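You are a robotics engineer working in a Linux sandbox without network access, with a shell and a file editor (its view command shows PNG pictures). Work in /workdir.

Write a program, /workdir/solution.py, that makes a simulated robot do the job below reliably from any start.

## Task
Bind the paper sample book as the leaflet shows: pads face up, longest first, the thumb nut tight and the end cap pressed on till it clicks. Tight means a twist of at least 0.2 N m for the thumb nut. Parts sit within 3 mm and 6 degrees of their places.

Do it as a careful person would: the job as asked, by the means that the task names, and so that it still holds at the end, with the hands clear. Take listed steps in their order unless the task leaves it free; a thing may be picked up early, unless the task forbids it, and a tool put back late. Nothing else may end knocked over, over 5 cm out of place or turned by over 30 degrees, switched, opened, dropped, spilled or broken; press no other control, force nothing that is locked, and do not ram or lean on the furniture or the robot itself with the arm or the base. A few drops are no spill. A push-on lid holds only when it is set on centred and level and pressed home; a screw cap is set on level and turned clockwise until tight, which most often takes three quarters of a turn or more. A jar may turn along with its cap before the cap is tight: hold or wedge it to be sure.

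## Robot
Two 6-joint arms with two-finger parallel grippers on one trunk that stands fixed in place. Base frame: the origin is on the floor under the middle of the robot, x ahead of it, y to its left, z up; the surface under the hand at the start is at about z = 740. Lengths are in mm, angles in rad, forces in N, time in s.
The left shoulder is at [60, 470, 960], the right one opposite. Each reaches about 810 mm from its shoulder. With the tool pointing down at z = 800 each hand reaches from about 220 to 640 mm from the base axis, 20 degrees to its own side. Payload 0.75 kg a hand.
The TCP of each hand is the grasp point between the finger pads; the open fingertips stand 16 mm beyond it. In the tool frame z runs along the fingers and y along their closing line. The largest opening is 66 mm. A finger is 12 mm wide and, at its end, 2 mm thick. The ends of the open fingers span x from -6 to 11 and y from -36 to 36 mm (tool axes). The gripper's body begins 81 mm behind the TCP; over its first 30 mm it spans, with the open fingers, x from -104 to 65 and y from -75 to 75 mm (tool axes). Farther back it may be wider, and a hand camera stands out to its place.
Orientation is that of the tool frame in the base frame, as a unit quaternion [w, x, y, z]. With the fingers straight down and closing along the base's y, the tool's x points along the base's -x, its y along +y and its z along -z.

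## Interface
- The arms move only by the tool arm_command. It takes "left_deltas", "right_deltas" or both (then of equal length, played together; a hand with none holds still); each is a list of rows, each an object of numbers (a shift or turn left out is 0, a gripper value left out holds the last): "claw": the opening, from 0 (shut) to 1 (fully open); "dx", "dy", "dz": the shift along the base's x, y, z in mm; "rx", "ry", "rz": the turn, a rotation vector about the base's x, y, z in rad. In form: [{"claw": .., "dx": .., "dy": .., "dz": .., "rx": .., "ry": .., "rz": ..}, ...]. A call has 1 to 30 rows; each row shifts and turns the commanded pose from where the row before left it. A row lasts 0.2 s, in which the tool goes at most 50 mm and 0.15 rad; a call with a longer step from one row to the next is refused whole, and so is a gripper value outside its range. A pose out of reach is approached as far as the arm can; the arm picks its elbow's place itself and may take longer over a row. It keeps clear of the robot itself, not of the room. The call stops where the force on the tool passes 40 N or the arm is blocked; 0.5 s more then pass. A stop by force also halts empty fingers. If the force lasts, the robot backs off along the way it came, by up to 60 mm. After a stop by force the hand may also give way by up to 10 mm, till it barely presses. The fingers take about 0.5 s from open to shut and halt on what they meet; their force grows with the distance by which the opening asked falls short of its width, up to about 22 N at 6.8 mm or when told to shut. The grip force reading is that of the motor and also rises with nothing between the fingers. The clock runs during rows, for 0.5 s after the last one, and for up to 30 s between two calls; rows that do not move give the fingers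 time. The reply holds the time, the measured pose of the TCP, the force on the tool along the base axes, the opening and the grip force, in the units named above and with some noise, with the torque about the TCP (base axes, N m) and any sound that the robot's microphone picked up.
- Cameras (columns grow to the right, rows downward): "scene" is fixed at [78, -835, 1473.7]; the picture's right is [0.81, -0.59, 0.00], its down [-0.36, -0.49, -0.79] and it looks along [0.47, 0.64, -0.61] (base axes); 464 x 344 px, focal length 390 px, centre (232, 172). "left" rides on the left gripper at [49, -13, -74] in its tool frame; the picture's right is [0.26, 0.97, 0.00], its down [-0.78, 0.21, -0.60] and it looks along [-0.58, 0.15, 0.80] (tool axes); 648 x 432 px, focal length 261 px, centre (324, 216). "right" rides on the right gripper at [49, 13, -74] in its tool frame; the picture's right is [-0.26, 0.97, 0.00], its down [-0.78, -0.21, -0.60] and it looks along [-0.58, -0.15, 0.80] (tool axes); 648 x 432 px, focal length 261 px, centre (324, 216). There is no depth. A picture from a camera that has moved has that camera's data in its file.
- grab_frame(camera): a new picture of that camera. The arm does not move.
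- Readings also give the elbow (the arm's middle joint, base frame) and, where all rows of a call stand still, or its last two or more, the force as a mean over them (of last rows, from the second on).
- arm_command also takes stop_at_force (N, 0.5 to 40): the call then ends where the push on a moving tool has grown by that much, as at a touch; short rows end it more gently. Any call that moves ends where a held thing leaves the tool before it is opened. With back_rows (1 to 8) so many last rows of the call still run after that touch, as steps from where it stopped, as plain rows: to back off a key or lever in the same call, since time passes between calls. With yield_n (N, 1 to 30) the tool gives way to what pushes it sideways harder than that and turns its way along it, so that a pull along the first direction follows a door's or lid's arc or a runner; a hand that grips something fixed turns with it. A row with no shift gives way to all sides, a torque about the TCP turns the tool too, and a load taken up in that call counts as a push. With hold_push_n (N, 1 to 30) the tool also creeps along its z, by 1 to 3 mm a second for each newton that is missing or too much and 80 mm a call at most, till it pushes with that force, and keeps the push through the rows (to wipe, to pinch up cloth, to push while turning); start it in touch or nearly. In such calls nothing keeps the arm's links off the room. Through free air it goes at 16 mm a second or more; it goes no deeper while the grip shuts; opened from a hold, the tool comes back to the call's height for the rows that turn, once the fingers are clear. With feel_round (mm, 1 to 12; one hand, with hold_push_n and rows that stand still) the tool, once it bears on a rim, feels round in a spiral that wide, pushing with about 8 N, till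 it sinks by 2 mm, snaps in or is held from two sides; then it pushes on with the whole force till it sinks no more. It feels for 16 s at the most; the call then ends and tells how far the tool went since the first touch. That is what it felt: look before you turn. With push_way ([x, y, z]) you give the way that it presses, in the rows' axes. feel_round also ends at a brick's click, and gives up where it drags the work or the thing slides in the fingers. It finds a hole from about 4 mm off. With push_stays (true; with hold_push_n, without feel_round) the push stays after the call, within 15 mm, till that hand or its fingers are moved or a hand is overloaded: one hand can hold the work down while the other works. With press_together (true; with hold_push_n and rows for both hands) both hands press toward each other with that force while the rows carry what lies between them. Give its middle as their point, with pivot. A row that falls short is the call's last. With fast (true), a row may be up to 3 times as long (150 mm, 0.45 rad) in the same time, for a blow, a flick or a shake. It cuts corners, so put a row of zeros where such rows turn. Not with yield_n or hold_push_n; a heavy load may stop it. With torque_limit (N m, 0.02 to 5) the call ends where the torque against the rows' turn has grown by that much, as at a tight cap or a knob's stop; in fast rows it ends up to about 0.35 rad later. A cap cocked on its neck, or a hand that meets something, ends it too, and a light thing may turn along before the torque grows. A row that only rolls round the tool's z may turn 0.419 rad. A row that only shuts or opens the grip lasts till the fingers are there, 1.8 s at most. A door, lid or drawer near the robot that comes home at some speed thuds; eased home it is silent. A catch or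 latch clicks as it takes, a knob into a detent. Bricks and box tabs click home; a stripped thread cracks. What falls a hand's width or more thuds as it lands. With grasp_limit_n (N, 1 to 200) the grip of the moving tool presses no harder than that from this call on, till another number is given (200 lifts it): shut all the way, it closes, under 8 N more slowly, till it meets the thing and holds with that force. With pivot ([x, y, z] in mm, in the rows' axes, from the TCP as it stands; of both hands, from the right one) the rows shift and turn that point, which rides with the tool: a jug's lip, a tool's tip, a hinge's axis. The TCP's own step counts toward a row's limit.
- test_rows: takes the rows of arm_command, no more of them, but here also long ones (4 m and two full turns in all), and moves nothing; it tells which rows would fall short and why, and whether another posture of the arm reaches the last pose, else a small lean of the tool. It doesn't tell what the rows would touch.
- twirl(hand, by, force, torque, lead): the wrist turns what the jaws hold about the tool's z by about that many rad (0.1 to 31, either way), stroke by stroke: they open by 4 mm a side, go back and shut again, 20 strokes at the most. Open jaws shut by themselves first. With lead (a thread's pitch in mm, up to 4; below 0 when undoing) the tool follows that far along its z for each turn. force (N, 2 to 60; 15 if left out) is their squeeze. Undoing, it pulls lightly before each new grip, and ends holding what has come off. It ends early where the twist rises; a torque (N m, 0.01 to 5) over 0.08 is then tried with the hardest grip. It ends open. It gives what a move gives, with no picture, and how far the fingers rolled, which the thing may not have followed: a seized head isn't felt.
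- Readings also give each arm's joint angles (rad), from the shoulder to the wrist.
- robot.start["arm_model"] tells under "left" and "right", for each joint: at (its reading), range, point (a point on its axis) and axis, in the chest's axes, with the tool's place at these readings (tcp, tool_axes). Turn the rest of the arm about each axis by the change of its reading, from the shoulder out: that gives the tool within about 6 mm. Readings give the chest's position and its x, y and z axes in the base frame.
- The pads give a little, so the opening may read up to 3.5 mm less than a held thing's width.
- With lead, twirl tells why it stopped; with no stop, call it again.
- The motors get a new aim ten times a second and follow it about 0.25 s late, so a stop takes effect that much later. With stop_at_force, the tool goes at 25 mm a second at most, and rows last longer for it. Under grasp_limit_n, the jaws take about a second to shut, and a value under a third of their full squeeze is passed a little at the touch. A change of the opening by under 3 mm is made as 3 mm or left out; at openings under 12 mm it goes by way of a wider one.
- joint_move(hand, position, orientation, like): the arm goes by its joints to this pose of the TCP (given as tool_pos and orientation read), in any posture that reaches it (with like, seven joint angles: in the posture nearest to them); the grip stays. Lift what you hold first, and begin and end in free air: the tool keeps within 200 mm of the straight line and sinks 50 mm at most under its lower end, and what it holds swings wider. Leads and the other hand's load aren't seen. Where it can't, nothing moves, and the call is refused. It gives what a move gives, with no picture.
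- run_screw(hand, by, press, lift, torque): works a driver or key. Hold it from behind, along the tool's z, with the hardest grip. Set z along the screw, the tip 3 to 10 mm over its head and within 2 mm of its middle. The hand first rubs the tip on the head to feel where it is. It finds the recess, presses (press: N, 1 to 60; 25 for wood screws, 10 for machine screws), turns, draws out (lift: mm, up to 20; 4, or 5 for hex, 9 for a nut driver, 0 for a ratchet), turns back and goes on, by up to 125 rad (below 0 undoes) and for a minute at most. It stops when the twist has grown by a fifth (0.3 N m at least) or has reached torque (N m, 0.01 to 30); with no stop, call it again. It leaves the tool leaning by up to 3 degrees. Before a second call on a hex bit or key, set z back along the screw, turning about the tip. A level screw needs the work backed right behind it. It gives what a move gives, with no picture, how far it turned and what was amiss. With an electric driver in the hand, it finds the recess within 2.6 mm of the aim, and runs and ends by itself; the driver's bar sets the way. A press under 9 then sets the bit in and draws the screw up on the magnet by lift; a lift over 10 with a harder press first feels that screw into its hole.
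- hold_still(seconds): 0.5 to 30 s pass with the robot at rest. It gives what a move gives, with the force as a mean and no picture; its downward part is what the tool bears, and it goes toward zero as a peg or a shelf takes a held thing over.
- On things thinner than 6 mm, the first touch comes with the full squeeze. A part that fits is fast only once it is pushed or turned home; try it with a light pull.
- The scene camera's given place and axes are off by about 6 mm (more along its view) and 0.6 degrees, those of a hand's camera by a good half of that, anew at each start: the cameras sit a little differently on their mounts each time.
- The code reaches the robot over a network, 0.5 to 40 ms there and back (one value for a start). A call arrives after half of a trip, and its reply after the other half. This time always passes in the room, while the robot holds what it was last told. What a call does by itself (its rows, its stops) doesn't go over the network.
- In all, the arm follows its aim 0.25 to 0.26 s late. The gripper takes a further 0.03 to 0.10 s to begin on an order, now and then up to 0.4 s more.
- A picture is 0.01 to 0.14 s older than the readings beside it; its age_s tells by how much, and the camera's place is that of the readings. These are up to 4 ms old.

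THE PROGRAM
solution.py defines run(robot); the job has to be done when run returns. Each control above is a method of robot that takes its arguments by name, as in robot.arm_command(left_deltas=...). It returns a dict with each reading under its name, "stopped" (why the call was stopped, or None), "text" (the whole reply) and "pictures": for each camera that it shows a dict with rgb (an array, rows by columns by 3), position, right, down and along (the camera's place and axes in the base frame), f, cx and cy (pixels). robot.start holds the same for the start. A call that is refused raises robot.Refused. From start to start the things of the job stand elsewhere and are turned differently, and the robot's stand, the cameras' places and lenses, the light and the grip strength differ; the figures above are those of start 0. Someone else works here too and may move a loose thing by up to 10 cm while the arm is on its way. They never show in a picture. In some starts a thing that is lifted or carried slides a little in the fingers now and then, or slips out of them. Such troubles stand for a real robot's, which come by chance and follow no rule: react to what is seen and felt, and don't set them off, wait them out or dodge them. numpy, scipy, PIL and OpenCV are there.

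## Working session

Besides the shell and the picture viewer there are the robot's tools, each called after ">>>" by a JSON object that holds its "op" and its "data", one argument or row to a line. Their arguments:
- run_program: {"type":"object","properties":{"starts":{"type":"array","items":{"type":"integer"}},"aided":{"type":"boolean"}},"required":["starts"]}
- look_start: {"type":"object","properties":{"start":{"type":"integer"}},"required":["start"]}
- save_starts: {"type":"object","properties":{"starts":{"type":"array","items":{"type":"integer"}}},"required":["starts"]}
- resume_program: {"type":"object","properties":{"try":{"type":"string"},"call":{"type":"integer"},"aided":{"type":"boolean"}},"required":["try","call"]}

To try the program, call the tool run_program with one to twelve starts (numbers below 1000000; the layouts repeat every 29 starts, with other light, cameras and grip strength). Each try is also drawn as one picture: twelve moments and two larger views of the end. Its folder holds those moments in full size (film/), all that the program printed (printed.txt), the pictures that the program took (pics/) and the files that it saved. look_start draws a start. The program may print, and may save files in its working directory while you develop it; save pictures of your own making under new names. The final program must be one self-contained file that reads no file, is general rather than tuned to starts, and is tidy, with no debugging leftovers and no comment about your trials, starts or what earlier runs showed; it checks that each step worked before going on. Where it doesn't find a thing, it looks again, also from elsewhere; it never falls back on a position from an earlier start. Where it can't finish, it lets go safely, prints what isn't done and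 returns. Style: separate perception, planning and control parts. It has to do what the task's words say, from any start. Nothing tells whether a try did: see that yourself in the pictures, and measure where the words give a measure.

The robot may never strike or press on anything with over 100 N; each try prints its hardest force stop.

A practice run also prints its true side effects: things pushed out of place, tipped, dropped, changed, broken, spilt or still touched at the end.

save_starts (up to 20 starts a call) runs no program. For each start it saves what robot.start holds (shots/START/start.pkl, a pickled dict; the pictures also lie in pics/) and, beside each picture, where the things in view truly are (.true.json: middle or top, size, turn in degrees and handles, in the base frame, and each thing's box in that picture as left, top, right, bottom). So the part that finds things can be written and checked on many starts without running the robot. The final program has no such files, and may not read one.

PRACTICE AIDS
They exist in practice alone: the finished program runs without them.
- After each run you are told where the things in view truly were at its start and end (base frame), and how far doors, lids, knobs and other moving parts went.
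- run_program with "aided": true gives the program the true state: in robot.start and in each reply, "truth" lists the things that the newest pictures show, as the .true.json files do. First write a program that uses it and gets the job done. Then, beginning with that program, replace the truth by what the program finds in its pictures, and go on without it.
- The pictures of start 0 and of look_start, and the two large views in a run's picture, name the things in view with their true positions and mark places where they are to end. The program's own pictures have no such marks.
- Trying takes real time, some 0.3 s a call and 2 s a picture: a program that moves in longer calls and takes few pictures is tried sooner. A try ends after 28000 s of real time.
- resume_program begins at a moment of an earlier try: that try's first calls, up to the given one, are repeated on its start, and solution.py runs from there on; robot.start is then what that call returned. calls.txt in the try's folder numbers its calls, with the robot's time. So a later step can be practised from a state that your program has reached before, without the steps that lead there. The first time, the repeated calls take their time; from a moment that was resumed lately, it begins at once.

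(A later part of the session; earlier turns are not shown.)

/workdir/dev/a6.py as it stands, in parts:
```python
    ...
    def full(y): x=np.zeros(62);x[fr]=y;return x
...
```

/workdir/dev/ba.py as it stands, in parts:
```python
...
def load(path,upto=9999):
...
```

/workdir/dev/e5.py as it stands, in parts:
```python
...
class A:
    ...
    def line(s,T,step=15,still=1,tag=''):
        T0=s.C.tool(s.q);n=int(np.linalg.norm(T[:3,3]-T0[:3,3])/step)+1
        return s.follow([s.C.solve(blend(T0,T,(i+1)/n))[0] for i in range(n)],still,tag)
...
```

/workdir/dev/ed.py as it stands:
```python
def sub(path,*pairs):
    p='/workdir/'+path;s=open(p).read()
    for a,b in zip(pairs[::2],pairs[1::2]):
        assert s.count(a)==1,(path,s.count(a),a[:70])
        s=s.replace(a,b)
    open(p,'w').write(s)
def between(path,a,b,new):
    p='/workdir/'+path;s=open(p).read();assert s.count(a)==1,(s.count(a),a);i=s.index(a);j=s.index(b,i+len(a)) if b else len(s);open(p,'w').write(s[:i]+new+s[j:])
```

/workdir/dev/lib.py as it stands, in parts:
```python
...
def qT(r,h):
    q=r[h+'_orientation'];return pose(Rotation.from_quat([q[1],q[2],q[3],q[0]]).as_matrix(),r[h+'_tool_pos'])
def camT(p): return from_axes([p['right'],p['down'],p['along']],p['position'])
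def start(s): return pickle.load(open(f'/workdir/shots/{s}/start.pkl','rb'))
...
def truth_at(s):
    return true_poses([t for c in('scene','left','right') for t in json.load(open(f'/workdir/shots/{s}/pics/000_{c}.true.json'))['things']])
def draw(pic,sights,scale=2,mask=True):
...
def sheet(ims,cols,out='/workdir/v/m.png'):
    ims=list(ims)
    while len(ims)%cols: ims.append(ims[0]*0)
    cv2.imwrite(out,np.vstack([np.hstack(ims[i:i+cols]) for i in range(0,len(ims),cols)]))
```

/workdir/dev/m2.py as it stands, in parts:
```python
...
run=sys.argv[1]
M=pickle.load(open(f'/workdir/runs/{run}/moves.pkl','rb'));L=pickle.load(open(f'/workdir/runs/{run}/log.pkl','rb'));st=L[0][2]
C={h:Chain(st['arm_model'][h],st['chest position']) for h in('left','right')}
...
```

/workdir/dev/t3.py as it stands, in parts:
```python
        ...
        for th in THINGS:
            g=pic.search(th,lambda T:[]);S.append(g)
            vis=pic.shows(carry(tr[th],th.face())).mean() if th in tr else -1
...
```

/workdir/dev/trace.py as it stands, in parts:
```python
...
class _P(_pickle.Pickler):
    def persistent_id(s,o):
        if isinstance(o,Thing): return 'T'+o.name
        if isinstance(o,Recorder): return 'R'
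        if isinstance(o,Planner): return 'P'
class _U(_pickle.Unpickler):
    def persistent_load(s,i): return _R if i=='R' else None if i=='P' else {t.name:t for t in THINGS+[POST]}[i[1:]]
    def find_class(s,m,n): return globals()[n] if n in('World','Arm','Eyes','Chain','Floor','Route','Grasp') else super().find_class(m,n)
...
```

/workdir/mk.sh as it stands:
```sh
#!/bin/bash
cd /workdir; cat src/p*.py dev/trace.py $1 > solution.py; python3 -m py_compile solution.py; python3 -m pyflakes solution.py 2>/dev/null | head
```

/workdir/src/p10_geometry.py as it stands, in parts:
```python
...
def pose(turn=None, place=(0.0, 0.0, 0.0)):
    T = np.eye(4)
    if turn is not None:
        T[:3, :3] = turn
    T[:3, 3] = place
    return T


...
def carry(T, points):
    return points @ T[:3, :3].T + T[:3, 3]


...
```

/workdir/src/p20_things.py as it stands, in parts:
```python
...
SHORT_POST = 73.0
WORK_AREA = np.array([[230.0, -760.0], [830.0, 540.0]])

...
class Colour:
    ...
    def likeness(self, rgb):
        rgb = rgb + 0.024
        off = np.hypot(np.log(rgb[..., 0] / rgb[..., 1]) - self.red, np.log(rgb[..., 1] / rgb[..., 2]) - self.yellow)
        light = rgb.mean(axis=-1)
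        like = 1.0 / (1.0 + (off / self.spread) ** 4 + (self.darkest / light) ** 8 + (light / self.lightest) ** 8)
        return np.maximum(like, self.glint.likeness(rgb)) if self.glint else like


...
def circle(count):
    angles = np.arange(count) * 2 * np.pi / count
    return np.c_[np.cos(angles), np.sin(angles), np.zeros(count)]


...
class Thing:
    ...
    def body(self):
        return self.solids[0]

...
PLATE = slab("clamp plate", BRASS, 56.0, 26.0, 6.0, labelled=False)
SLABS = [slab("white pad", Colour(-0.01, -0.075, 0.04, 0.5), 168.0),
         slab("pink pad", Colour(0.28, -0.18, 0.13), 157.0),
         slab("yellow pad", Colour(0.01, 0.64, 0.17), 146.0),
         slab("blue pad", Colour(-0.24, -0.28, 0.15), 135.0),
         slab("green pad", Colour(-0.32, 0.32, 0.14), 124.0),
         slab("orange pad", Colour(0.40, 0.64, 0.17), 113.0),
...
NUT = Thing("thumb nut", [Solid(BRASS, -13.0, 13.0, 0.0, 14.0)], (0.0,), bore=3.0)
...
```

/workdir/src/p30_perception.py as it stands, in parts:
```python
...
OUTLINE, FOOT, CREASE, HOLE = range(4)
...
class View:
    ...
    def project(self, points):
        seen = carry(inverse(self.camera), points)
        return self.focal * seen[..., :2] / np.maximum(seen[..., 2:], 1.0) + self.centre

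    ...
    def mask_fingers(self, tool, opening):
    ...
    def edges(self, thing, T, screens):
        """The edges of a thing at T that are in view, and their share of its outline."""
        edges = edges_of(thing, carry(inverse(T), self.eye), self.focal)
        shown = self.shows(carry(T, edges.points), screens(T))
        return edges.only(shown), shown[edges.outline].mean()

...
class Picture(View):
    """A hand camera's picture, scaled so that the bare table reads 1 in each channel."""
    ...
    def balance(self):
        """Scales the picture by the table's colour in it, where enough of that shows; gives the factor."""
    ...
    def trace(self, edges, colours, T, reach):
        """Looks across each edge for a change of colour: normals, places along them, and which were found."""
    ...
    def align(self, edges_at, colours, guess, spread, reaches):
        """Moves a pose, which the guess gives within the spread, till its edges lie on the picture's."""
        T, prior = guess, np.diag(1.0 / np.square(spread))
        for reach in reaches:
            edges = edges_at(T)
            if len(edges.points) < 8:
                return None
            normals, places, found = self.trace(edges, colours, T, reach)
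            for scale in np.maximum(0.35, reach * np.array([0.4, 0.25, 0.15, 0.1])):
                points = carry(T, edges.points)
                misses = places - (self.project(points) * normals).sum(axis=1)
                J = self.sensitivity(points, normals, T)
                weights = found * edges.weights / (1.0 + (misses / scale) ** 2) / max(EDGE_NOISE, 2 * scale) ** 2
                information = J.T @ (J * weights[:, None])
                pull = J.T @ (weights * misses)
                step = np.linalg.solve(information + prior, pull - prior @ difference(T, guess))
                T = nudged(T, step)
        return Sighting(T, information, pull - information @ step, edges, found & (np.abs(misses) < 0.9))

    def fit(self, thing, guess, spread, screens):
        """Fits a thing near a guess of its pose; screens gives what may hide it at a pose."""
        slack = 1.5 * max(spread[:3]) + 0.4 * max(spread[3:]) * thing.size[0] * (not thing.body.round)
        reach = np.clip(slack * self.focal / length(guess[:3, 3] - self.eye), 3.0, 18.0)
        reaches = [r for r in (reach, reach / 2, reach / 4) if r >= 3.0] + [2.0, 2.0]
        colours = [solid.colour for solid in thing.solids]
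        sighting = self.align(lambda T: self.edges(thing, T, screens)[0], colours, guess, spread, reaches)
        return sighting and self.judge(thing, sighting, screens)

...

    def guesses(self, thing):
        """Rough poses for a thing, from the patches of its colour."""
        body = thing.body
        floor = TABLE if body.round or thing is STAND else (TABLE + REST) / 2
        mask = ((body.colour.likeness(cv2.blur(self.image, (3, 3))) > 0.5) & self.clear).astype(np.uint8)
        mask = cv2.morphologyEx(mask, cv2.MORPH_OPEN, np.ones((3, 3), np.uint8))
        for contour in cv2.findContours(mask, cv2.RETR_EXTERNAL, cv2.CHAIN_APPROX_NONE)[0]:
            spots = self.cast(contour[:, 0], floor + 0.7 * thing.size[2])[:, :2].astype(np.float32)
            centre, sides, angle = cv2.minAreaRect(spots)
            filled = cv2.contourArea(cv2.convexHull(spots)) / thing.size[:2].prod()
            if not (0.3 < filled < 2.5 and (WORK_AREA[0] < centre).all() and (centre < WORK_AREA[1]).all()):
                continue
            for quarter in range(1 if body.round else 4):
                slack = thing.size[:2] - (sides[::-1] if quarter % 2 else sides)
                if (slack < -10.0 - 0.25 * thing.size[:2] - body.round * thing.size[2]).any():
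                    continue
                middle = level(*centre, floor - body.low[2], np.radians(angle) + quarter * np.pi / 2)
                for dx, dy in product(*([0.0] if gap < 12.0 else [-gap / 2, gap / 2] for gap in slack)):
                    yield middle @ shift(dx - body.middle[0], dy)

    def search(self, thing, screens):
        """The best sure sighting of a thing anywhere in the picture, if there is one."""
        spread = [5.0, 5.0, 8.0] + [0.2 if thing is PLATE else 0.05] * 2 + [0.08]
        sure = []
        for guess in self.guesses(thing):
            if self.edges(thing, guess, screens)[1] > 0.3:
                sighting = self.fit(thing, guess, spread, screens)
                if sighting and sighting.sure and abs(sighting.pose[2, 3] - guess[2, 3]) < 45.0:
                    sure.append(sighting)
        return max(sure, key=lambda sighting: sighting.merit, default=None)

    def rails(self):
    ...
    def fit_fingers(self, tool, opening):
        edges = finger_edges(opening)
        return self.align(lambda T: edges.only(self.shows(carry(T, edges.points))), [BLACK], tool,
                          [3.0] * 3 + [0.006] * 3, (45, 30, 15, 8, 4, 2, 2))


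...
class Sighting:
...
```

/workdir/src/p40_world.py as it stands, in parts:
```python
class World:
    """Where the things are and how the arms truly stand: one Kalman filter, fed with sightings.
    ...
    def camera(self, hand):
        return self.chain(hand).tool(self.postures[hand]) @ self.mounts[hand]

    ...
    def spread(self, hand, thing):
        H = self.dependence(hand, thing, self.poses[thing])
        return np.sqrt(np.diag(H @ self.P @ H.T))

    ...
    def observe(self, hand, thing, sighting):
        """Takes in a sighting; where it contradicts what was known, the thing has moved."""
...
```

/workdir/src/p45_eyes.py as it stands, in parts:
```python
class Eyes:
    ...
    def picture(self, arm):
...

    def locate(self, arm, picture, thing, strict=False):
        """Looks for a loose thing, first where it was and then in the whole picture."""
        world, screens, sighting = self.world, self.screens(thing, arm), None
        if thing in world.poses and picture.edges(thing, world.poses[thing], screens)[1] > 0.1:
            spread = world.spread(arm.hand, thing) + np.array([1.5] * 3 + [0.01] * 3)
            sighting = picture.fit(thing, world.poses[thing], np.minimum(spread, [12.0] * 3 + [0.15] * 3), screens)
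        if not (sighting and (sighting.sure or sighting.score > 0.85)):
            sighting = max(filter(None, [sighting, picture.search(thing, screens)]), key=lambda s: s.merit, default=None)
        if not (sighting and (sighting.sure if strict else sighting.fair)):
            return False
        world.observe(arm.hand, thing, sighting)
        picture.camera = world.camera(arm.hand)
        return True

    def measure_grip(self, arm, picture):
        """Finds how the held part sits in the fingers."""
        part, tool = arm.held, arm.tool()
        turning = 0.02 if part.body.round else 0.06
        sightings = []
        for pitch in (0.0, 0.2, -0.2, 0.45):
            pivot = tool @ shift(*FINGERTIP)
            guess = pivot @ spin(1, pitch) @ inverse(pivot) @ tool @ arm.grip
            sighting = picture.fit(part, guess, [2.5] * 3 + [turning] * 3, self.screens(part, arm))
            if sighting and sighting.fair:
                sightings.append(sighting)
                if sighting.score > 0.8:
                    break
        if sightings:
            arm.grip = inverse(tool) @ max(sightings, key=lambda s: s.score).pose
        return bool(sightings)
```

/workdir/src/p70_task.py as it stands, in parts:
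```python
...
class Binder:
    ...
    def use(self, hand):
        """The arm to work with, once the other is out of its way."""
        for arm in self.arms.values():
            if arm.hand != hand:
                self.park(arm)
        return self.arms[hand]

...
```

View /workdir/v/m.png

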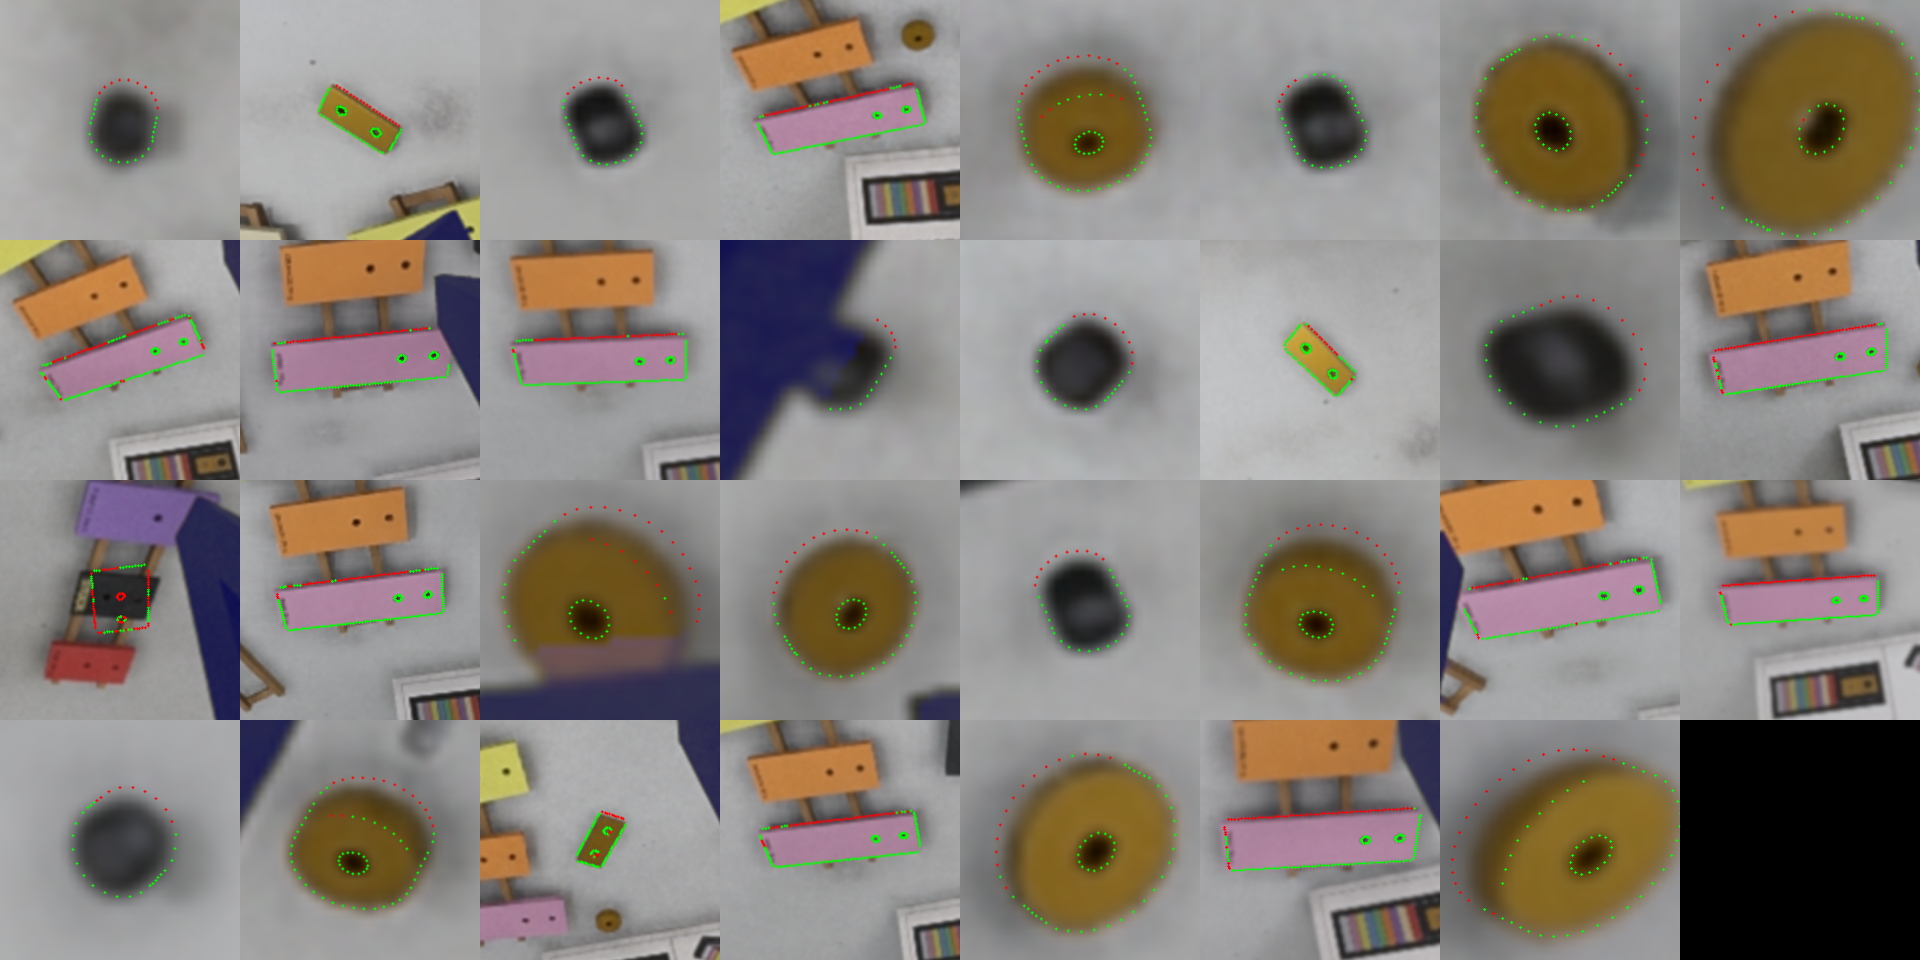

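```bash
cd /workdir/dev && python3 - <<'E'
from ed import *
sub('src/p30_perception.py','spread = [5.0, 5.0, 8.0] + [0.2','spread = [14.0, 14.0, 20.0] + [0.2',
'''        slack = 1.5 * max(spread[:3]) +''','''        slack = 1.5 * min(12.0, max(spread[:3])) +''')
E
python3 t3.py | tail -15
```

```text
stand Counter({'T': 28}) [0.61 0.9  0.6  0.78]
white pad Counter({'T': 36, 'm': 3}) [0.62 0.7  1.   1.  ]
pink pad Counter({'T': 27, 'm': 2}) [0.61 0.66 0.84 1.  ]
yellow pad Counter({'T': 38}) [0.73 0.93 1.   1.  ]
blue pad Counter({'T': 30}) [0.67 0.76 0.79 1.  ]
green pad Counter({'T': 46}) [0.66 0.78 1.   1.  ]
orange pad Counter({'T': 30}) [0.68 0.72 0.98 1.  ]
purple pad Counter({'T': 15}) [0.69 0.78 0.96 1.  ]
cream pad Counter({'T': 15}) [0.76 0.87 1.   1.  ]
red pad Counter({'T': 21}) [0.74 0.89 0.7  1.  ]
cover board Counter({'m': 6, 'T': 5}) [0.91 0.98 0.71 0.9 ]
clamp plate Counter({'T': 12, 'm': 6}) [0.67 0.88 0.92 1.  ]
thumb nut Counter({'T': 21, 'm': 8}) [0.65 0.7  1.   1.  ]
end cap Counter({'T': 20, 'm': 7}) [0.84 1.   0.59 0.96]
1.0527940166407619
```

```bash
cd /workdir/dev && python3 - <<'E'
from ed import *
sub('src/p30_perception.py','''        return Sighting(T, information, pull - information @ step, edges, found & (np.abs(misses) < 0.9))''',
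'''        matched = found & (np.abs(misses) < np.where(edges.kinds == FOOT, 1.8, 0.9))
        return Sighting(T, information, pull - information @ step, edges, matched)''')
E
python3 t3.py | grep -v "miss.* [56][0-9][0-9]$" | tail -30
cat > t10.py <<'E'
from lib import *
ims=[]
for s,h,th in((5,'left',SLABS[9]),(10,'left',SLABS[9]),(13,'left',SLABS[9]),(16,'left',SLABS[9]),(1,'left',NUT),(5,'right',NUT),(9,'right',NUT),(14,'right',PLATE)):
    st=start(s);tr=truth_at(s);sh=st['pictures'][h];pic=Picture(sh,camT(sh),np.percentile(sh['rgb'][:150],70,axis=(0,1)).astype(np.float32));pic.balance()
    f=pic.fit_fingers(qT(st,h),66.);pic.mask_fingers(f.pose,66.);u=pic.project(carry(tr[th],th.body.middle))
    im=draw(pic,[],1);a=cv2.getRectSubPix(im,(80,80),tuple(map(float,u)));im[(th.body.colour.likeness(cv2.blur(pic.image,(3,3)))>.5)]=(0,0,255);b=cv2.getRectSubPix(im,(80,80),tuple(map(float,u)))
    ims.append(cv2.resize(np.vstack([a,b]),None,fx=3,fy=3))
sheet(ims,8)
E
python3 t10.py
```

```text
miss 1 left thumb nut 496
miss 5 left cover board 471
miss 5 right clamp plate 771
miss 5 right thumb nut 480
miss 10 left cover board 487
extra 10 left end cap [829.46 -82.48 738.18] [1.   0.94 0.8 ]
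miss 16 left cover board 473
miss 25 left white pad 367
miss 28 left white pad 480
stand Counter({'T': 32}) [0.85 0.99 0.57 0.77]
white pad Counter({'T': 40, 'm': 2}) [0.62 0.9  1.   1.  ]
pink pad Counter({'T': 28, 'm': 1}) [0.66 0.89 0.74 1.  ]
yellow pad Counter({'T': 38}) [0.92 0.99 1.   1.  ]
blue pad Counter({'T': 30}) [0.72 0.87 0.79 1.  ]
green pad Counter({'T': 46}) [0.88 0.98 1.   1.  ]
orange pad Counter({'T': 30}) [0.88 0.97 0.98 1.  ]
purple pad Counter({'T': 17}) [0.79 0.94 0.97 1.  ]
cream pad Counter({'T': 16}) [0.95 1.   1.   1.  ]
red pad Counter({'T': 21}) [0.84 0.91 0.7  1.  ]
cover board Counter({'m': 6, 'T': 5}) [0.99 1.   0.71 0.9 ]
clamp plate Counter({'T': 15, 'm': 5}) [0.76 0.91 0.84 1.  ]
thumb nut Counter({'T': 25, 'm': 5}) [0.73 0.98 1.   1.  ]
end cap Counter({'T': 29}) [1.   1.   0.94 0.97]
1.1169414150303807
```

View /workdir/v/m.png

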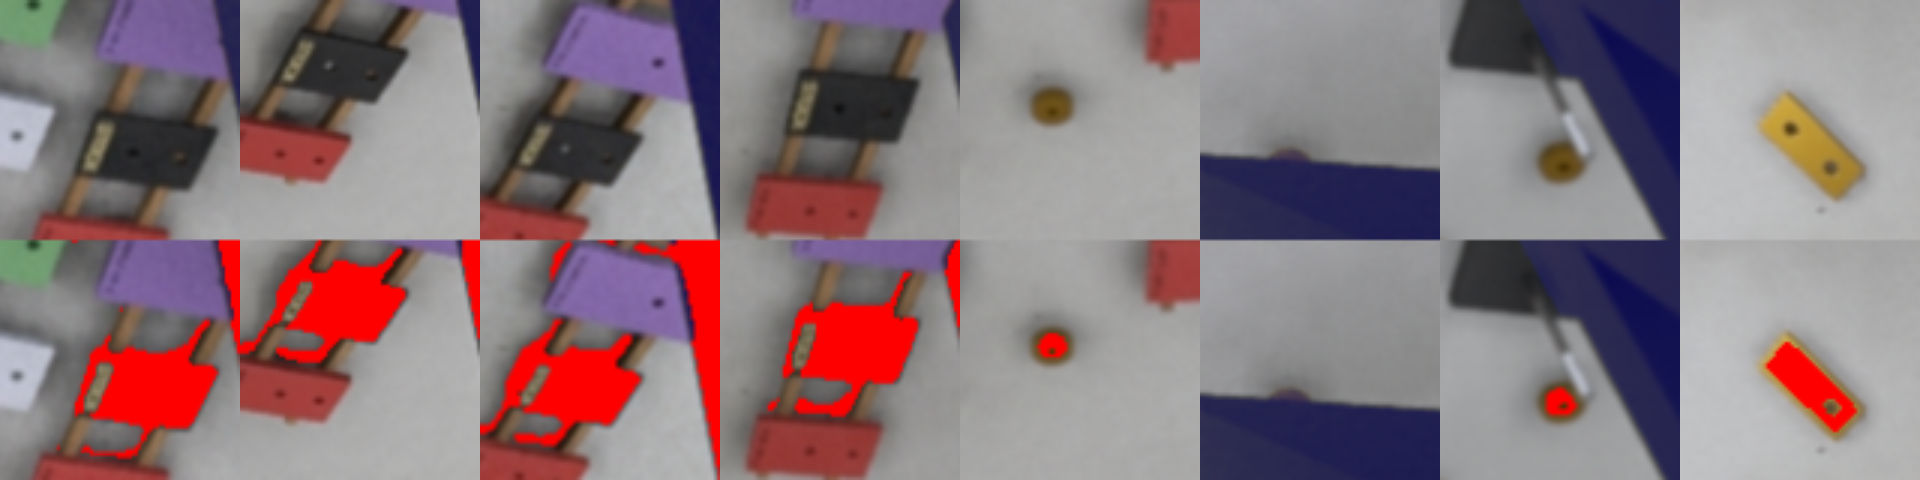

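```bash
cd /workdir/dev && python3 - <<'E'
from ed import *
sub('src/p30_perception.py','''    def guesses(self, thing):
        """Rough poses for a thing, from the patches of its colour."""''','''    def guesses(self, thing, purity):
        """Rough poses for a thing, from the patches of its colour."""''',
'''(3, 3))) > 0.5) & self.clear).astype(np.uint8)
        mask = cv2.morph''','''(3, 3))) > purity) & self.clear).astype(np.uint8)
        mask = cv2.morph''',
'''        sure = []
        for guess in self.guesses(thing):
            if self.edges(thing, guess, screens)[1] > 0.3:
                sighting = self.fit(thing, guess, spread, screens)
                if sighting and sighting.sure and abs(sighting.pose[2, 3] - guess[2, 3]) < 45.0:
                    sure.append(sighting)
        return max(sure, key=lambda sighting: sighting.merit, default=None)
''','''        for purity in (0.5, 0.9, 0.15):
            sure = []
            for guess in self.guesses(thing, purity):
                if self.edges(thing, guess, screens)[1] > 0.3:
                    sighting = self.fit(thing, guess, spread, screens)
                    if sighting and sighting.sure and abs(sighting.pose[2, 3] - guess[2, 3]) < 45.0:
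                        sure.append(sighting)
            if sure:
                return max(sure, key=lambda sighting: sighting.merit)
        return None
''')
sub('src/p20_things.py','[830.0, 540.0]','[810.0, 540.0]')
between('src/p45_eyes.py','    def locate(','    def measure_grip','''    def locate(self, arm, picture, thing, strict=False):
        """Looks for a loose thing, first where it was and then, if it should show there, in the whole picture."""
        world, screens, sighting = self.world, self.screens(thing, arm), None
        if thing in world.poses:
            if picture.edges(thing, world.poses[thing], screens)[1] < (0.5 if strict else 0.1):
                return False
            spread = world.spread(arm.hand, thing) + np.array([2.0] * 3 + [0.01] * 3)
            sighting = picture.fit(thing, world.poses[thing], np.minimum(spread, [12.0] * 3 + [0.15] * 3), screens)
        if not (sighting and (sighting.sure or sighting.score > 0.85)):
            sighting = max(filter(None, [sighting, picture.search(thing, screens)]), key=lambda s: s.merit, default=None)
        if not (sighting and (sighting.sure if strict else sighting.fair)):
            return False
        world.observe(arm.hand, thing, sighting)
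        picture.camera = world.camera(arm.hand)
        return True

''')
E
python3 t3.py | grep -v "miss.* [567][0-9][0-9]$" | tail -30; cd ..; ./mk.sh
```

```text
miss 1 left thumb nut 496
miss 5 right thumb nut 480
extra 7 left end cap [500.97 -60.05 744.  ] [0.56 0.94 0.51]
FALSE 17 left end cap 432 2.78 [0.62 0.95 0.49] [ 653.95 -119.7   747.73]
FALSE 18 left cover board 357 3.1 [0.57 0.73 0.55] [502.05  30.2  751.29]
miss 25 left white pad 367
FALSE 26 left cover board 19 3.13 [0.5 1.  1. ] [603.42 324.83 746.04]
miss 28 left white pad 480
stand Counter({'T': 34}) [0.84 0.99 0.55 0.76]
white pad Counter({'T': 40, 'm': 2}) [0.62 0.89 1.   1.  ]
pink pad Counter({'T': 28, 'm': 1}) [0.66 0.9  0.74 1.  ]
yellow pad Counter({'T': 38}) [0.92 0.99 1.   1.  ]
blue pad Counter({'T': 30}) [0.73 0.87 0.79 1.  ]
green pad Counter({'T': 46}) [0.88 0.98 1.   1.  ]
orange pad Counter({'T': 30}) [0.89 0.97 0.98 1.  ]
purple pad Counter({'T': 18}) [0.78 0.94 0.97 1.  ]
cream pad Counter({'T': 16}) [0.95 1.   1.   1.  ]
red pad Counter({'T': 21}) [0.84 0.91 0.7  1.  ]
cover board Counter({'T': 12, 'F': 2}) [0.98 1.   0.52 0.69]
clamp plate Counter({'T': 15, 'm': 5}) [0.76 0.91 0.84 1.  ]
thumb nut Counter({'T': 28, 'm': 4}) [0.7  0.98 1.   1.  ]
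end cap Counter({'T': 29, 'F': 1}) [1.   1.   0.94 0.97]
1.7884365196885734
```

>>> {"op": "run_program", "data": {
  "starts": [17],
  "aided": true
}}

```text
start 17: the program ran to its end; ended at 36 s after 32 calls; force stops 0; side effects: none; picture: runs/013_start17/film.png
truly, at the start (base frame, mm): sample book stand middle [572.0, -164.0, 797.0], turned -6.0 degrees; white sample pad middle [502.0, 45.0, 755.0], turned -84.0 degrees; pink sample pad middle [672.0, -395.0, 755.0], turned -94.0 degrees; yellow sample pad middle [502.0, -395.0, 755.0], turned -88.0 degrees; blue sample pad middle [586.0, 50.0, 755.0], turned -89.0 degrees; green sample pad middle [417.0, 40.0, 755.0], turned -84.0 degrees; orange sample pad middle [587.0, -395.0, 755.0], turned -94.0 degrees; purple sample pad middle [411.0, 212.0, 755.0], turned -88.0 degrees; cream sample pad middle [571.0, -551.0, 755.0], turned -89.0 degrees; red sample pad middle [581.0, 212.0, 755.0], turned -87.0 degrees; cover board middle [496.0, 212.0, 754.0], turned -87.0 degrees; clamp plate middle [329.0, -308.0, 743.0], turned 178.0 degrees; thumb nut middle [445.0, -121.0, 747.0], turned 174.0 degrees; end cap middle [367.0, -443.0, 748.0], turned -78.0 degrees; slat rest middle [502.0, 45.0, 746.0], turned -87.0 degrees; slat rest middle [496.0, 212.0, 746.0], turned -90.0 degrees
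truly, at the end (base frame, mm): sample book stand middle [572.0, -164.0, 797.0], turned -6.0 degrees; white sample pad middle [502.0, 45.0, 755.0], turned -84.0 degrees; pink sample pad middle [672.0, -395.0, 755.0], turned -94.0 degrees; yellow sample pad middle [502.0, -395.0, 755.0], turned -88.0 degrees; blue sample pad middle [586.0, 50.0, 755.0], turned -89.0 degrees; green sample pad middle [417.0, 40.0, 755.0], turned -84.0 degrees; orange sample pad middle [587.0, -395.0, 755.0], turned -94.0 degrees; purple sample pad middle [411.0, 212.0, 755.0], turned -88.0 degrees; cream sample pad middle [571.0, -551.0, 755.0], turned -89.0 degrees; red sample pad middle [581.0, 212.0, 755.0], turned -87.0 degrees; cover board middle [496.0, 212.0, 754.0], turned -87.0 degrees; clamp plate middle [329.0, -308.0, 743.0], turned 178.0 degrees; thumb nut middle [445.0, -121.0, 747.0], turned 174.0 degrees; end cap middle [367.0, -443.0, 748.0], turned -78.0 degrees; slat rest middle [587.0, -395.0, 746.0], turned -90.0 degrees; slat rest middle [656.0, -546.0, 746.0], turned -87.0 degrees

  File "solution.py", line 1646, in work
    self.bind(part)
    ~~~~~~~~~^^^^^^
  File "solution.py", line 1726, in _bd2
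    if part not in s.eyes.bound: checkpoint(s,part.name.split()[0])
                                 ~~~~~~~~~~^^^^^^^^^^^^^^^^^^^^^^^^
  File "solution.py", line 1721, in checkpoint
    b=_io.BytesIO();_P(b).dump(dict(vars(B)));import zlib;open(f'cp_{name}.pkl','wb').write(zlib.compress(b.getvalue(),1));note('checkpoint',name)
                    ~~~~~~~~~~^^^^^^^^^^^^^^^
_pickle.PicklingError: Can't pickle <class '<run_path>.World'>: import of module '<run_path>' failed

cpu 16
```

```bash
cd /workdir/dev && python3 - <<'E'
from ed import *
sub('src/p30_perception.py','for purity in (0.5, 0.9, 0.15):','for purity in (0.5, 0.9):','if not (0.3 < filled','if not (0.22 < filled',
'    def search(self, thing, screens):','    def search(self, thing, screens, share):',
'''        """The best sure sighting of a thing anywhere in the picture, if there is one."""''','''        """The best sure sighting of a thing, with that share of it in view, anywhere in the picture."""''',
'''screens)[1] > 0.3:''','''screens)[1] > share - 0.15:''',
'''if sighting and sighting.sure and abs(''','''if sighting and sighting.sure and sighting.share > share and abs(''')
sub('src/p45_eyes.py','''            sighting = max(filter(None, [sighting, picture.search(thing, screens)]), key=lambda s: s.merit, default=None)
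''','''            elsewhere = picture.search(thing, screens, 0.8 if strict else 0.4)
            sighting = max(filter(None, [sighting, elsewhere]), key=lambda s: s.merit, default=None)
''')
sub('dev/t3.py','lambda T:[])','lambda T:[],.8)')
sub('dev/trace.py',"        if isinstance(o,Planner): return 'P'\n","        if isinstance(o,Planner): return 'P'\n        if isinstance(o,type) and globals().get(o.__name__) is o and o.__module__==World.__module__: return 'C'+o.__name__\n",
"None if i=='P' else {","None if i=='P' else globals()[i[1:]] if i[0]=='C' else {")
E
cd ..; ./mk.sh
```

```text
(no output)
```

>>> {"op": "run_program", "data": {
  "starts": [17],
  "aided": true
}}

```text
start 17: the program ran to its end; ended at 328 s after 327 calls; force stops 0; side effects: none; picture: runs/014_start17/film.png
truly, at the start (base frame, mm): sample book stand middle [572.0, -164.0, 797.0], turned -6.0 degrees; white sample pad middle [502.0, 45.0, 755.0], turned -84.0 degrees; pink sample pad middle [672.0, -395.0, 755.0], turned -94.0 degrees; yellow sample pad middle [502.0, -395.0, 755.0], turned -88.0 degrees; blue sample pad middle [586.0, 50.0, 755.0], turned -89.0 degrees; green sample pad middle [417.0, 40.0, 755.0], turned -84.0 degrees; orange sample pad middle [587.0, -395.0, 755.0], turned -94.0 degrees; purple sample pad middle [411.0, 212.0, 755.0], turned -88.0 degrees; cream sample pad middle [571.0, -551.0, 755.0], turned -89.0 degrees; red sample pad middle [581.0, 212.0, 755.0], turned -87.0 degrees; cover board middle [496.0, 212.0, 754.0], turned -87.0 degrees; clamp plate middle [329.0, -308.0, 743.0], turned 178.0 degrees; thumb nut middle [445.0, -121.0, 747.0], turned 174.0 degrees; end cap middle [367.0, -443.0, 748.0], turned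 -78.0 degrees; slat rest middle [502.0, 45.0, 746.0], turned -87.0 degrees; slat rest middle [496.0, 212.0, 746.0], turned -90.0 degrees
truly, at the end (base frame, mm): sample book stand middle [572.0, -164.0, 797.0], turned -6.0 degrees; white sample pad middle [572.0, -163.0, 757.0], turned -5.0 degrees; pink sample pad middle [566.0, -164.0, 764.0], turned -5.0 degrees; yellow sample pad middle [561.0, -164.0, 771.0], turned -6.0 degrees; blue sample pad middle [555.0, -163.0, 778.0], turned -5.0 degrees; green sample pad middle [417.0, 40.0, 755.0], turned -84.0 degrees; orange sample pad middle [587.0, -395.0, 755.0], turned -94.0 degrees; purple sample pad middle [411.0, 212.0, 755.0], turned -88.0 degrees; cream sample pad middle [571.0, -551.0, 755.0], turned -89.0 degrees; red sample pad middle [581.0, 212.0, 755.0], turned -87.0 degrees; cover board middle [496.0, 212.0, 754.0], turned -87.0 degrees; clamp plate middle [329.0, -308.0, 743.0], turned 178.0 degrees; thumb nut middle [445.0, -121.0, 747.0], turned 174.0 degrees; end cap middle [367.0, -443.0, 748.0], turned -78.0 degrees; slat rest middle [587.0, -395.0, 746.0], turned -90.0 degrees; green quoin middle [555.0, 690.0, 750.0], turned -95.0 degrees
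Not done: the blue pad is nowhere to be seen
cpu 33
```

```bash
cd /workdir && grep -E "bind|turn|line_up|reached|check_seat|< aim|route|fit" runs/014_start17/notes.txt | grep -v "> pick" | cut -c1-170 | head -90
```

```text
  33.8 #32  > bind white
  45.4 #41   < pick route[left c10.3 x62 lean23 turn180 w48 (308.0,-26.0,740.0 y-90.0 s0.0)]
  66.9 #59   < pick route[right c0.4 x6 lean0 turn-0 w48 ]
  70.3 #62    < aim True
  73.0 #64     turn [ 0.   0.   0.   6.9 -0.5 -5.4] err [ 0.1  0.2 -0.1 -3.4  2.7  2. ] [-0.06 -0.8  -0.06]
  74.1 #65     turn [ 0.   0.   0.   3.1 -2.5 -1.9] err [ 0.6  0.7 -0.5 -2.9  2.6  2.1] [-0.24 -0.43 -0.23]
  75.2 #66     turn [ 0.   0.   0.   1.2 -2.1 -1.2] err [ 1.  -0.1 -0.  -1.3  2.2  1.6] [-0.53  0.02  0.08]
  76.3 #67     turn [ 0.   0.   0.  -1.4 -2.1 -0.1] err [ 0.  -0.1 -0.2  1.4  2.1 -1.9] [-0.47  0.03  0.08]
  76.3 #67    < line_up [  0.37   0.71 106.13   0.64  -0.57   0.09]
  77.8 #68    turn [ 0.  19.2  0.   0.   0.   0. ] err [ 0.1  2.2 -3.9  1.4  1.7 -0.7] [ 0.19  0.5  -0.06]
  77.8 #69    < reached 95.50 True [-1.05 -0.25 95.39 -0.75  0.48  0.14]
  80.5 #72    < reached 68.00 False [ 0.79  1.31 71.64 -0.56 -0.48 -0.26]
  82.8 #75    < reached 68.00 False [ 0.59  1.27 72.46  0.1   0.24 -0.1 ]
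  85.2 #78    < reached 68.00 True [ 0.23  1.11 69.53  0.17  0.1  -0.1 ]
  90.3 #81    > check_seat R white
  91.2 #83    < check_seat True
  91.2 #83  > bind pink
 113.6 #105  < pick route[right c13.0 x72 lean23 turn-10 w48 (364.2,-199.9,740.0 y120.0 s0.0)]
 131.7 #121   turn [0.  2.7 0.  0.  0.  0. ] err [ 0.2  2.  -0.9  1.2 -1.3 -1.1] [ 0.14  0.29 -0.6 ]
 134.6 #124  < pick route[right c0.1 x3 lean-11 turn-0 w48 ]
 138.4 #127   < aim True
 141.3 #129    turn [ 0.   0.   0.   4.3 -4.3  2.2] err [ 0.4  0.8  0.1  9.2 -4.4  6.7] [-0.62  1.96 -0.61]
 142.4 #130    turn [  0.    0.    0.  -10.3   4.4  -6. ] err [ 1.4 -0.1 -0.2 -0.7  9.3 -6.1] [-1.68 -0.64 -0.13]
 143.5 #131    turn [ 0.   0.   0.  -3.3 -8.7  8.7] err [-0.2 -0.4  0.1 -0.7 -8.9 -1.7] [1.47 1.02 0.44]
 144.6 #132    turn [0.  0.  0.  1.2 8.8 1.4] err [ 0.3  0.1 -0.1  2.6 -0.3  4.1] [-0.33  0.54 -0.06]
 145.8 #133    turn [ 0.   0.   0.  -3.4  0.5 -3.7] err [ 0.4  0.6 -1.4  1.2  5.  -1.6] [-0.73 -0.08 -0.02]
 146.9 #134    turn [ 0.   0.   0.  -2.3 -3.2  2.1] err [-0.2 -0.7 -1.5  1.6  2.9 -2.1] [-0.17  0.01  0.71]
 146.9 #134   < line_up [  0.7    0.84 107.35   0.43  -0.24   0.05]
 148.4 #135   turn [ 0.  21.5  0.   0.   0.   0. ] err [-0.6  1.2 -0.2  0.1 -4.6  1.4] [ 0.83  0.34 -0.47]
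 148.4 #136   < reached 95.50 True [-0.01 -0.   95.12 -0.09  0.55  0.  ]
 151.1 #139   < reached 68.00 True [-0.45 -0.17 66.35 -0.02  0.22  0.17]
 155.8 #142   > check_seat R pink
 157.4 #144   < check_seat True
 157.4 #144 > bind yellow
 166.8 #154  < pick route[right c0.0 x3 lean-11 turn-0 w48 ]
 169.5 #157   < aim True
 172.4 #159    turn [ 0.   0.   0.  -2.4 -6.4  2. ] err [-0.1  0.4 -1.6  2.5  5.3 -2. ] [-0.75 -0.13  0.08]
 173.6 #160    turn [ 0.   0.   0.  -2.2 -3.6  1.6] err [-1.4 -0.  -5.6  1.2 -0.4 -1.4] [1.58 0.56 1.76]
 174.7 #161    turn [ 0.   0.   0.   3.   6.4 -2.1] err [-0.4  0.3 -2.7  1.1 -3.8 -0. ] [1.13 0.93 0.75]
 175.8 #162    turn [ 0.   0.   0.   0.1  6.8 -1.1] err [-0.8  0.2 -7.1  1.8  4.6 -2.7] [0.91 0.47 1.97]
 176.9 #163    turn [0.  0.  0.  1.  3.2 0. ] err [-1.  -0.2  0.   2.2 -3.1 -3.2] [0.54 0.25 0.13]
 176.9 #163   < line_up [  1.78   1.5  109.32   0.61  -0.18   0.11]
 178.6 #164   turn [ 0.  24.9  0.   0.   0.   0. ] err [  0.  -11.5  -0.4  -0.4  -4.9  -0.2] [1.6  1.21 6.64]
 178.6 #165   < reached 95.50 False [  2.2    1.13 101.89   0.03   0.03   0.19]
 180.9 #168   < aim True
 185.1 #171    turn [ 0.   0.   0.   1.9  1.6 -1.8] err [ 0.2 -0.3 -0.5  2.9  4.7  1.8] [-0.96 -0.02  0.15]
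 186.2 #172    turn [ 0.   0.   0.  -3.4 -4.1 -1.6] err [ 0.1  0.  -1.2 -0.8  1.1 -0.6] [ 0.18 -0.02  0.38]
 186.2 #172   < line_up [  1.36   1.05 108.93   0.6   -0.66   0.04]
 188.0 #173   turn [ 0.  24.2  0.   0.   0.   0. ] err [ 1.2  0.  -0.7  3.  -3.5  0.1] [-0.05  1.54  0.24]
 188.0 #174   < reached 95.50 True [-0.53  0.94 95.54  0.54  0.11  0.15]
 190.9 #177   < reached 68.00 True [-0.21  1.85 68.07  0.02 -0.05 -0.13]
 195.7 #180   > check_seat R yellow
 196.8 #182   < check_seat True
 196.8 #182 > bind blue
 211.3 #194  < pick route[left c11.9 x-7 lean34 turn180 w48 (332.0,-90.5,740.0 y-90.0 s0.0)]
 232.7 #211  < pick route[right c0.1 x3 lean-11 turn-0 w48 ]
 236.1 #214   < aim True
 239.1 #216    turn [ 0.   0.   0.   5.6 -0.1 -1.6] err [ 2.  -0.6  0.5  1.4  2.1  2.6] [-1.18  0.76  0.07]
 240.2 #217    turn [ 0.   0.   0.  -7.4 -2.2  1.6] err [ 0.9  0.2 -0.6 -0.3  2.5  3.6] [-0.49  0.13  0.  ]
 241.3 #218    turn [ 0.   0.   0.  -2.3 -1.6 -1.9] err [ 0.  -0.3 -0.4  2.2  1.2 -1.2] [-0.31  0.21  0.22]
 241.3 #218   < line_up [  0.57   1.07 107.02   0.63  -0.42   0.02]
 242.8 #219   turn [ 0.  20.9  0.   0.   0.   0. ] err [ 1.4  0.3 -3.9 -3.4 -1.7  2.3] [1.04 1.13 1.26]
 242.8 #220   < reached 95.50 True [ 0.38  0.78 96.48  0.24  0.01  0.08]
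 245.7 #223   < reached 68.00 True [ 0.01  0.7  66.94 -0.12 -0.18  0.24]
 250.3 #226   > check_seat R blue
 253.1 #230   < check_seat False
```

```bash
cd /workdir/dev && cat > m3.py <<'E'
from lib import *
import matplotlib;matplotlib.use('Agg');import matplotlib.pyplot as plt
run=sys.argv[1]
M=[m for m in pickle.load(open(f'/workdir/runs/{run}/moves.pkl','rb')) if m[0]==sys.argv[2]]
fig,ax=plt.subplots(6,1,figsize=(16,11))
for j in range(6):
    for k,(h,i,b,aim,way,q,lag) in enumerate(M):
        d=(q-b)[j]*1e3;l=(aim-q)[j]*1e3
        ax[j].plot(k,l,'o' if abs(d)<12 else 's',color='r' if d>1.2 else 'b' if d<-1.2 else 'k',ms=3+min(abs(d),12)/2)
        if j==0: ax[j].text(k,8,str(i),fontsize=7)
    ax[j].plot([(m[6][j,0]+m[6][j,1])*1e3 for m in M],'r-',lw=.5);ax[j].plot([(m[6][j,0]-m[6][j,1])*1e3 for m in M],'b-',lw=.5);ax[j].grid()
plt.tight_layout();plt.savefig('/workdir/v/m.png',dpi=90)
E
python3 m3.py 014_start17 right
```

```text
Traceback (most recent call last):
  File "/workdir/dev/m3.py", line 2, in <module>
    import matplotlib;matplotlib.use('Agg');import matplotlib.pyplot as plt
    ^^^^^^^^^^^^^^^^^
ModuleNotFoundError: No module named 'matplotlib'
```

View /workdir/v/m.png

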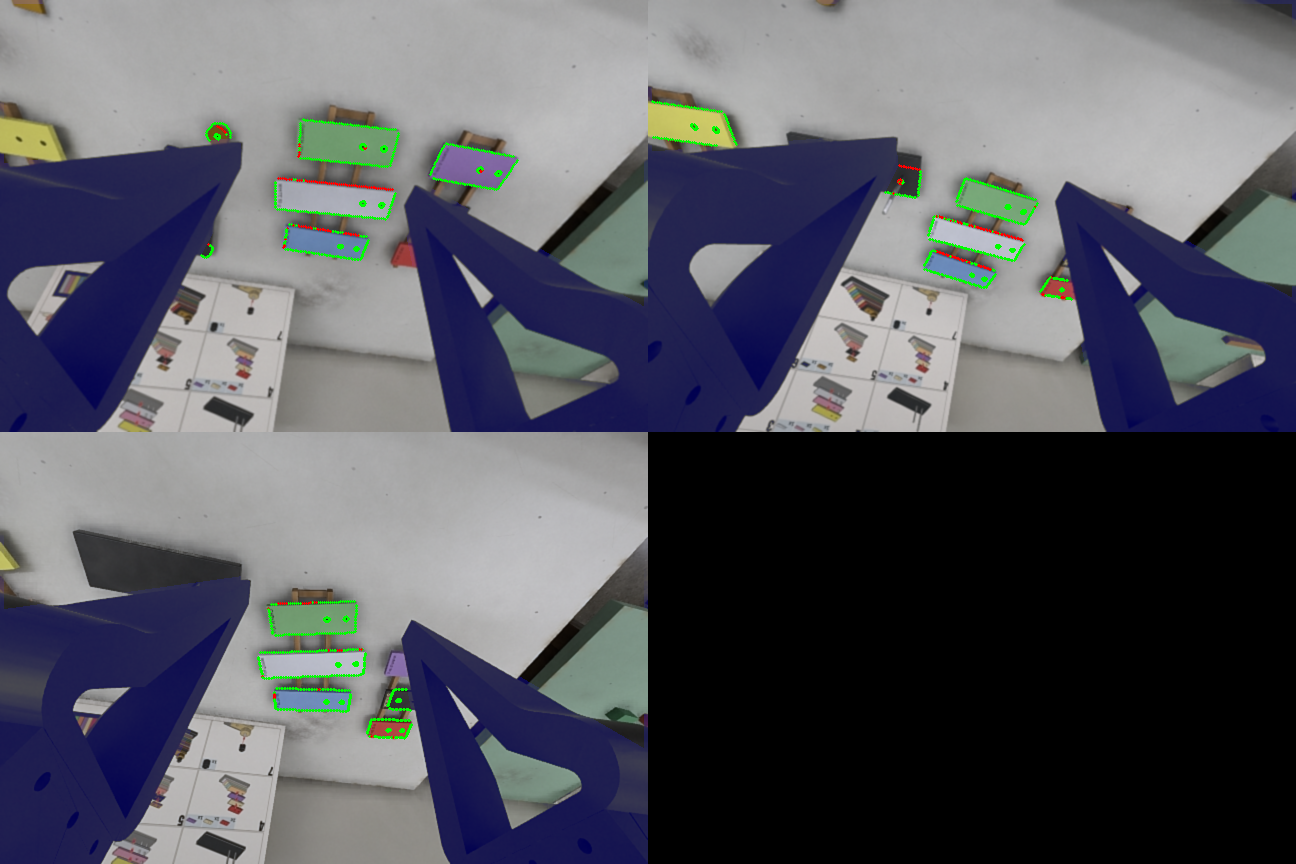

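```bash
cd /workdir/dev && cat > m3.py <<'E'
from lib import *
run=sys.argv[1]
M=[m for m in pickle.load(open(f'/workdir/runs/{run}/moves.pkl','rb')) if m[0]==sys.argv[2]]
ims=[];W=1400;H=170
for j,(lo,hi) in enumerate([(-10,10),(-55,15),(-40,15),(-15,15),(-20,20),(-15,15)]):
    im=np.full((H,W,3),255,np.uint8);Y=lambda v:int(H-(v-lo)/(hi-lo)*H)
    for v in range(lo,hi,5): cv2.line(im,(0,Y(v)),(W,Y(v)),(150,150,150) if v==0 else (225,225,225));cv2.putText(im,str(v),(0,Y(v)),0,.3,(0,0,0))
    for k,(h,i,b,aim,way,q,lag) in enumerate(M):
        d=(q-b)[j]*1e3;l=(aim-q)[j]*1e3;x=30+int(k*(W-40)/len(M))
        cv2.circle(im,(x,Y(l)),int(2+min(abs(d),12)/3),(0,0,255) if d>1.2 else (255,0,0) if d<-1.2 else (0,0,0),-1)
        for s,c in((1,(0,0,255)),(-1,(255,0,0))): y=Y((lag[j,0]+s*lag[j,1])*1e3);cv2.line(im,(x-8,y),(x+8,y),c)
        if j==0: cv2.putText(im,str(i),(x-10,10+10*(k%2)),0,.35,(0,0,0))
    im[-1]=0;ims.append(im)
sheet(ims,1)
E
python3 m3.py 014_start17 right
```

```text
(no output)
```

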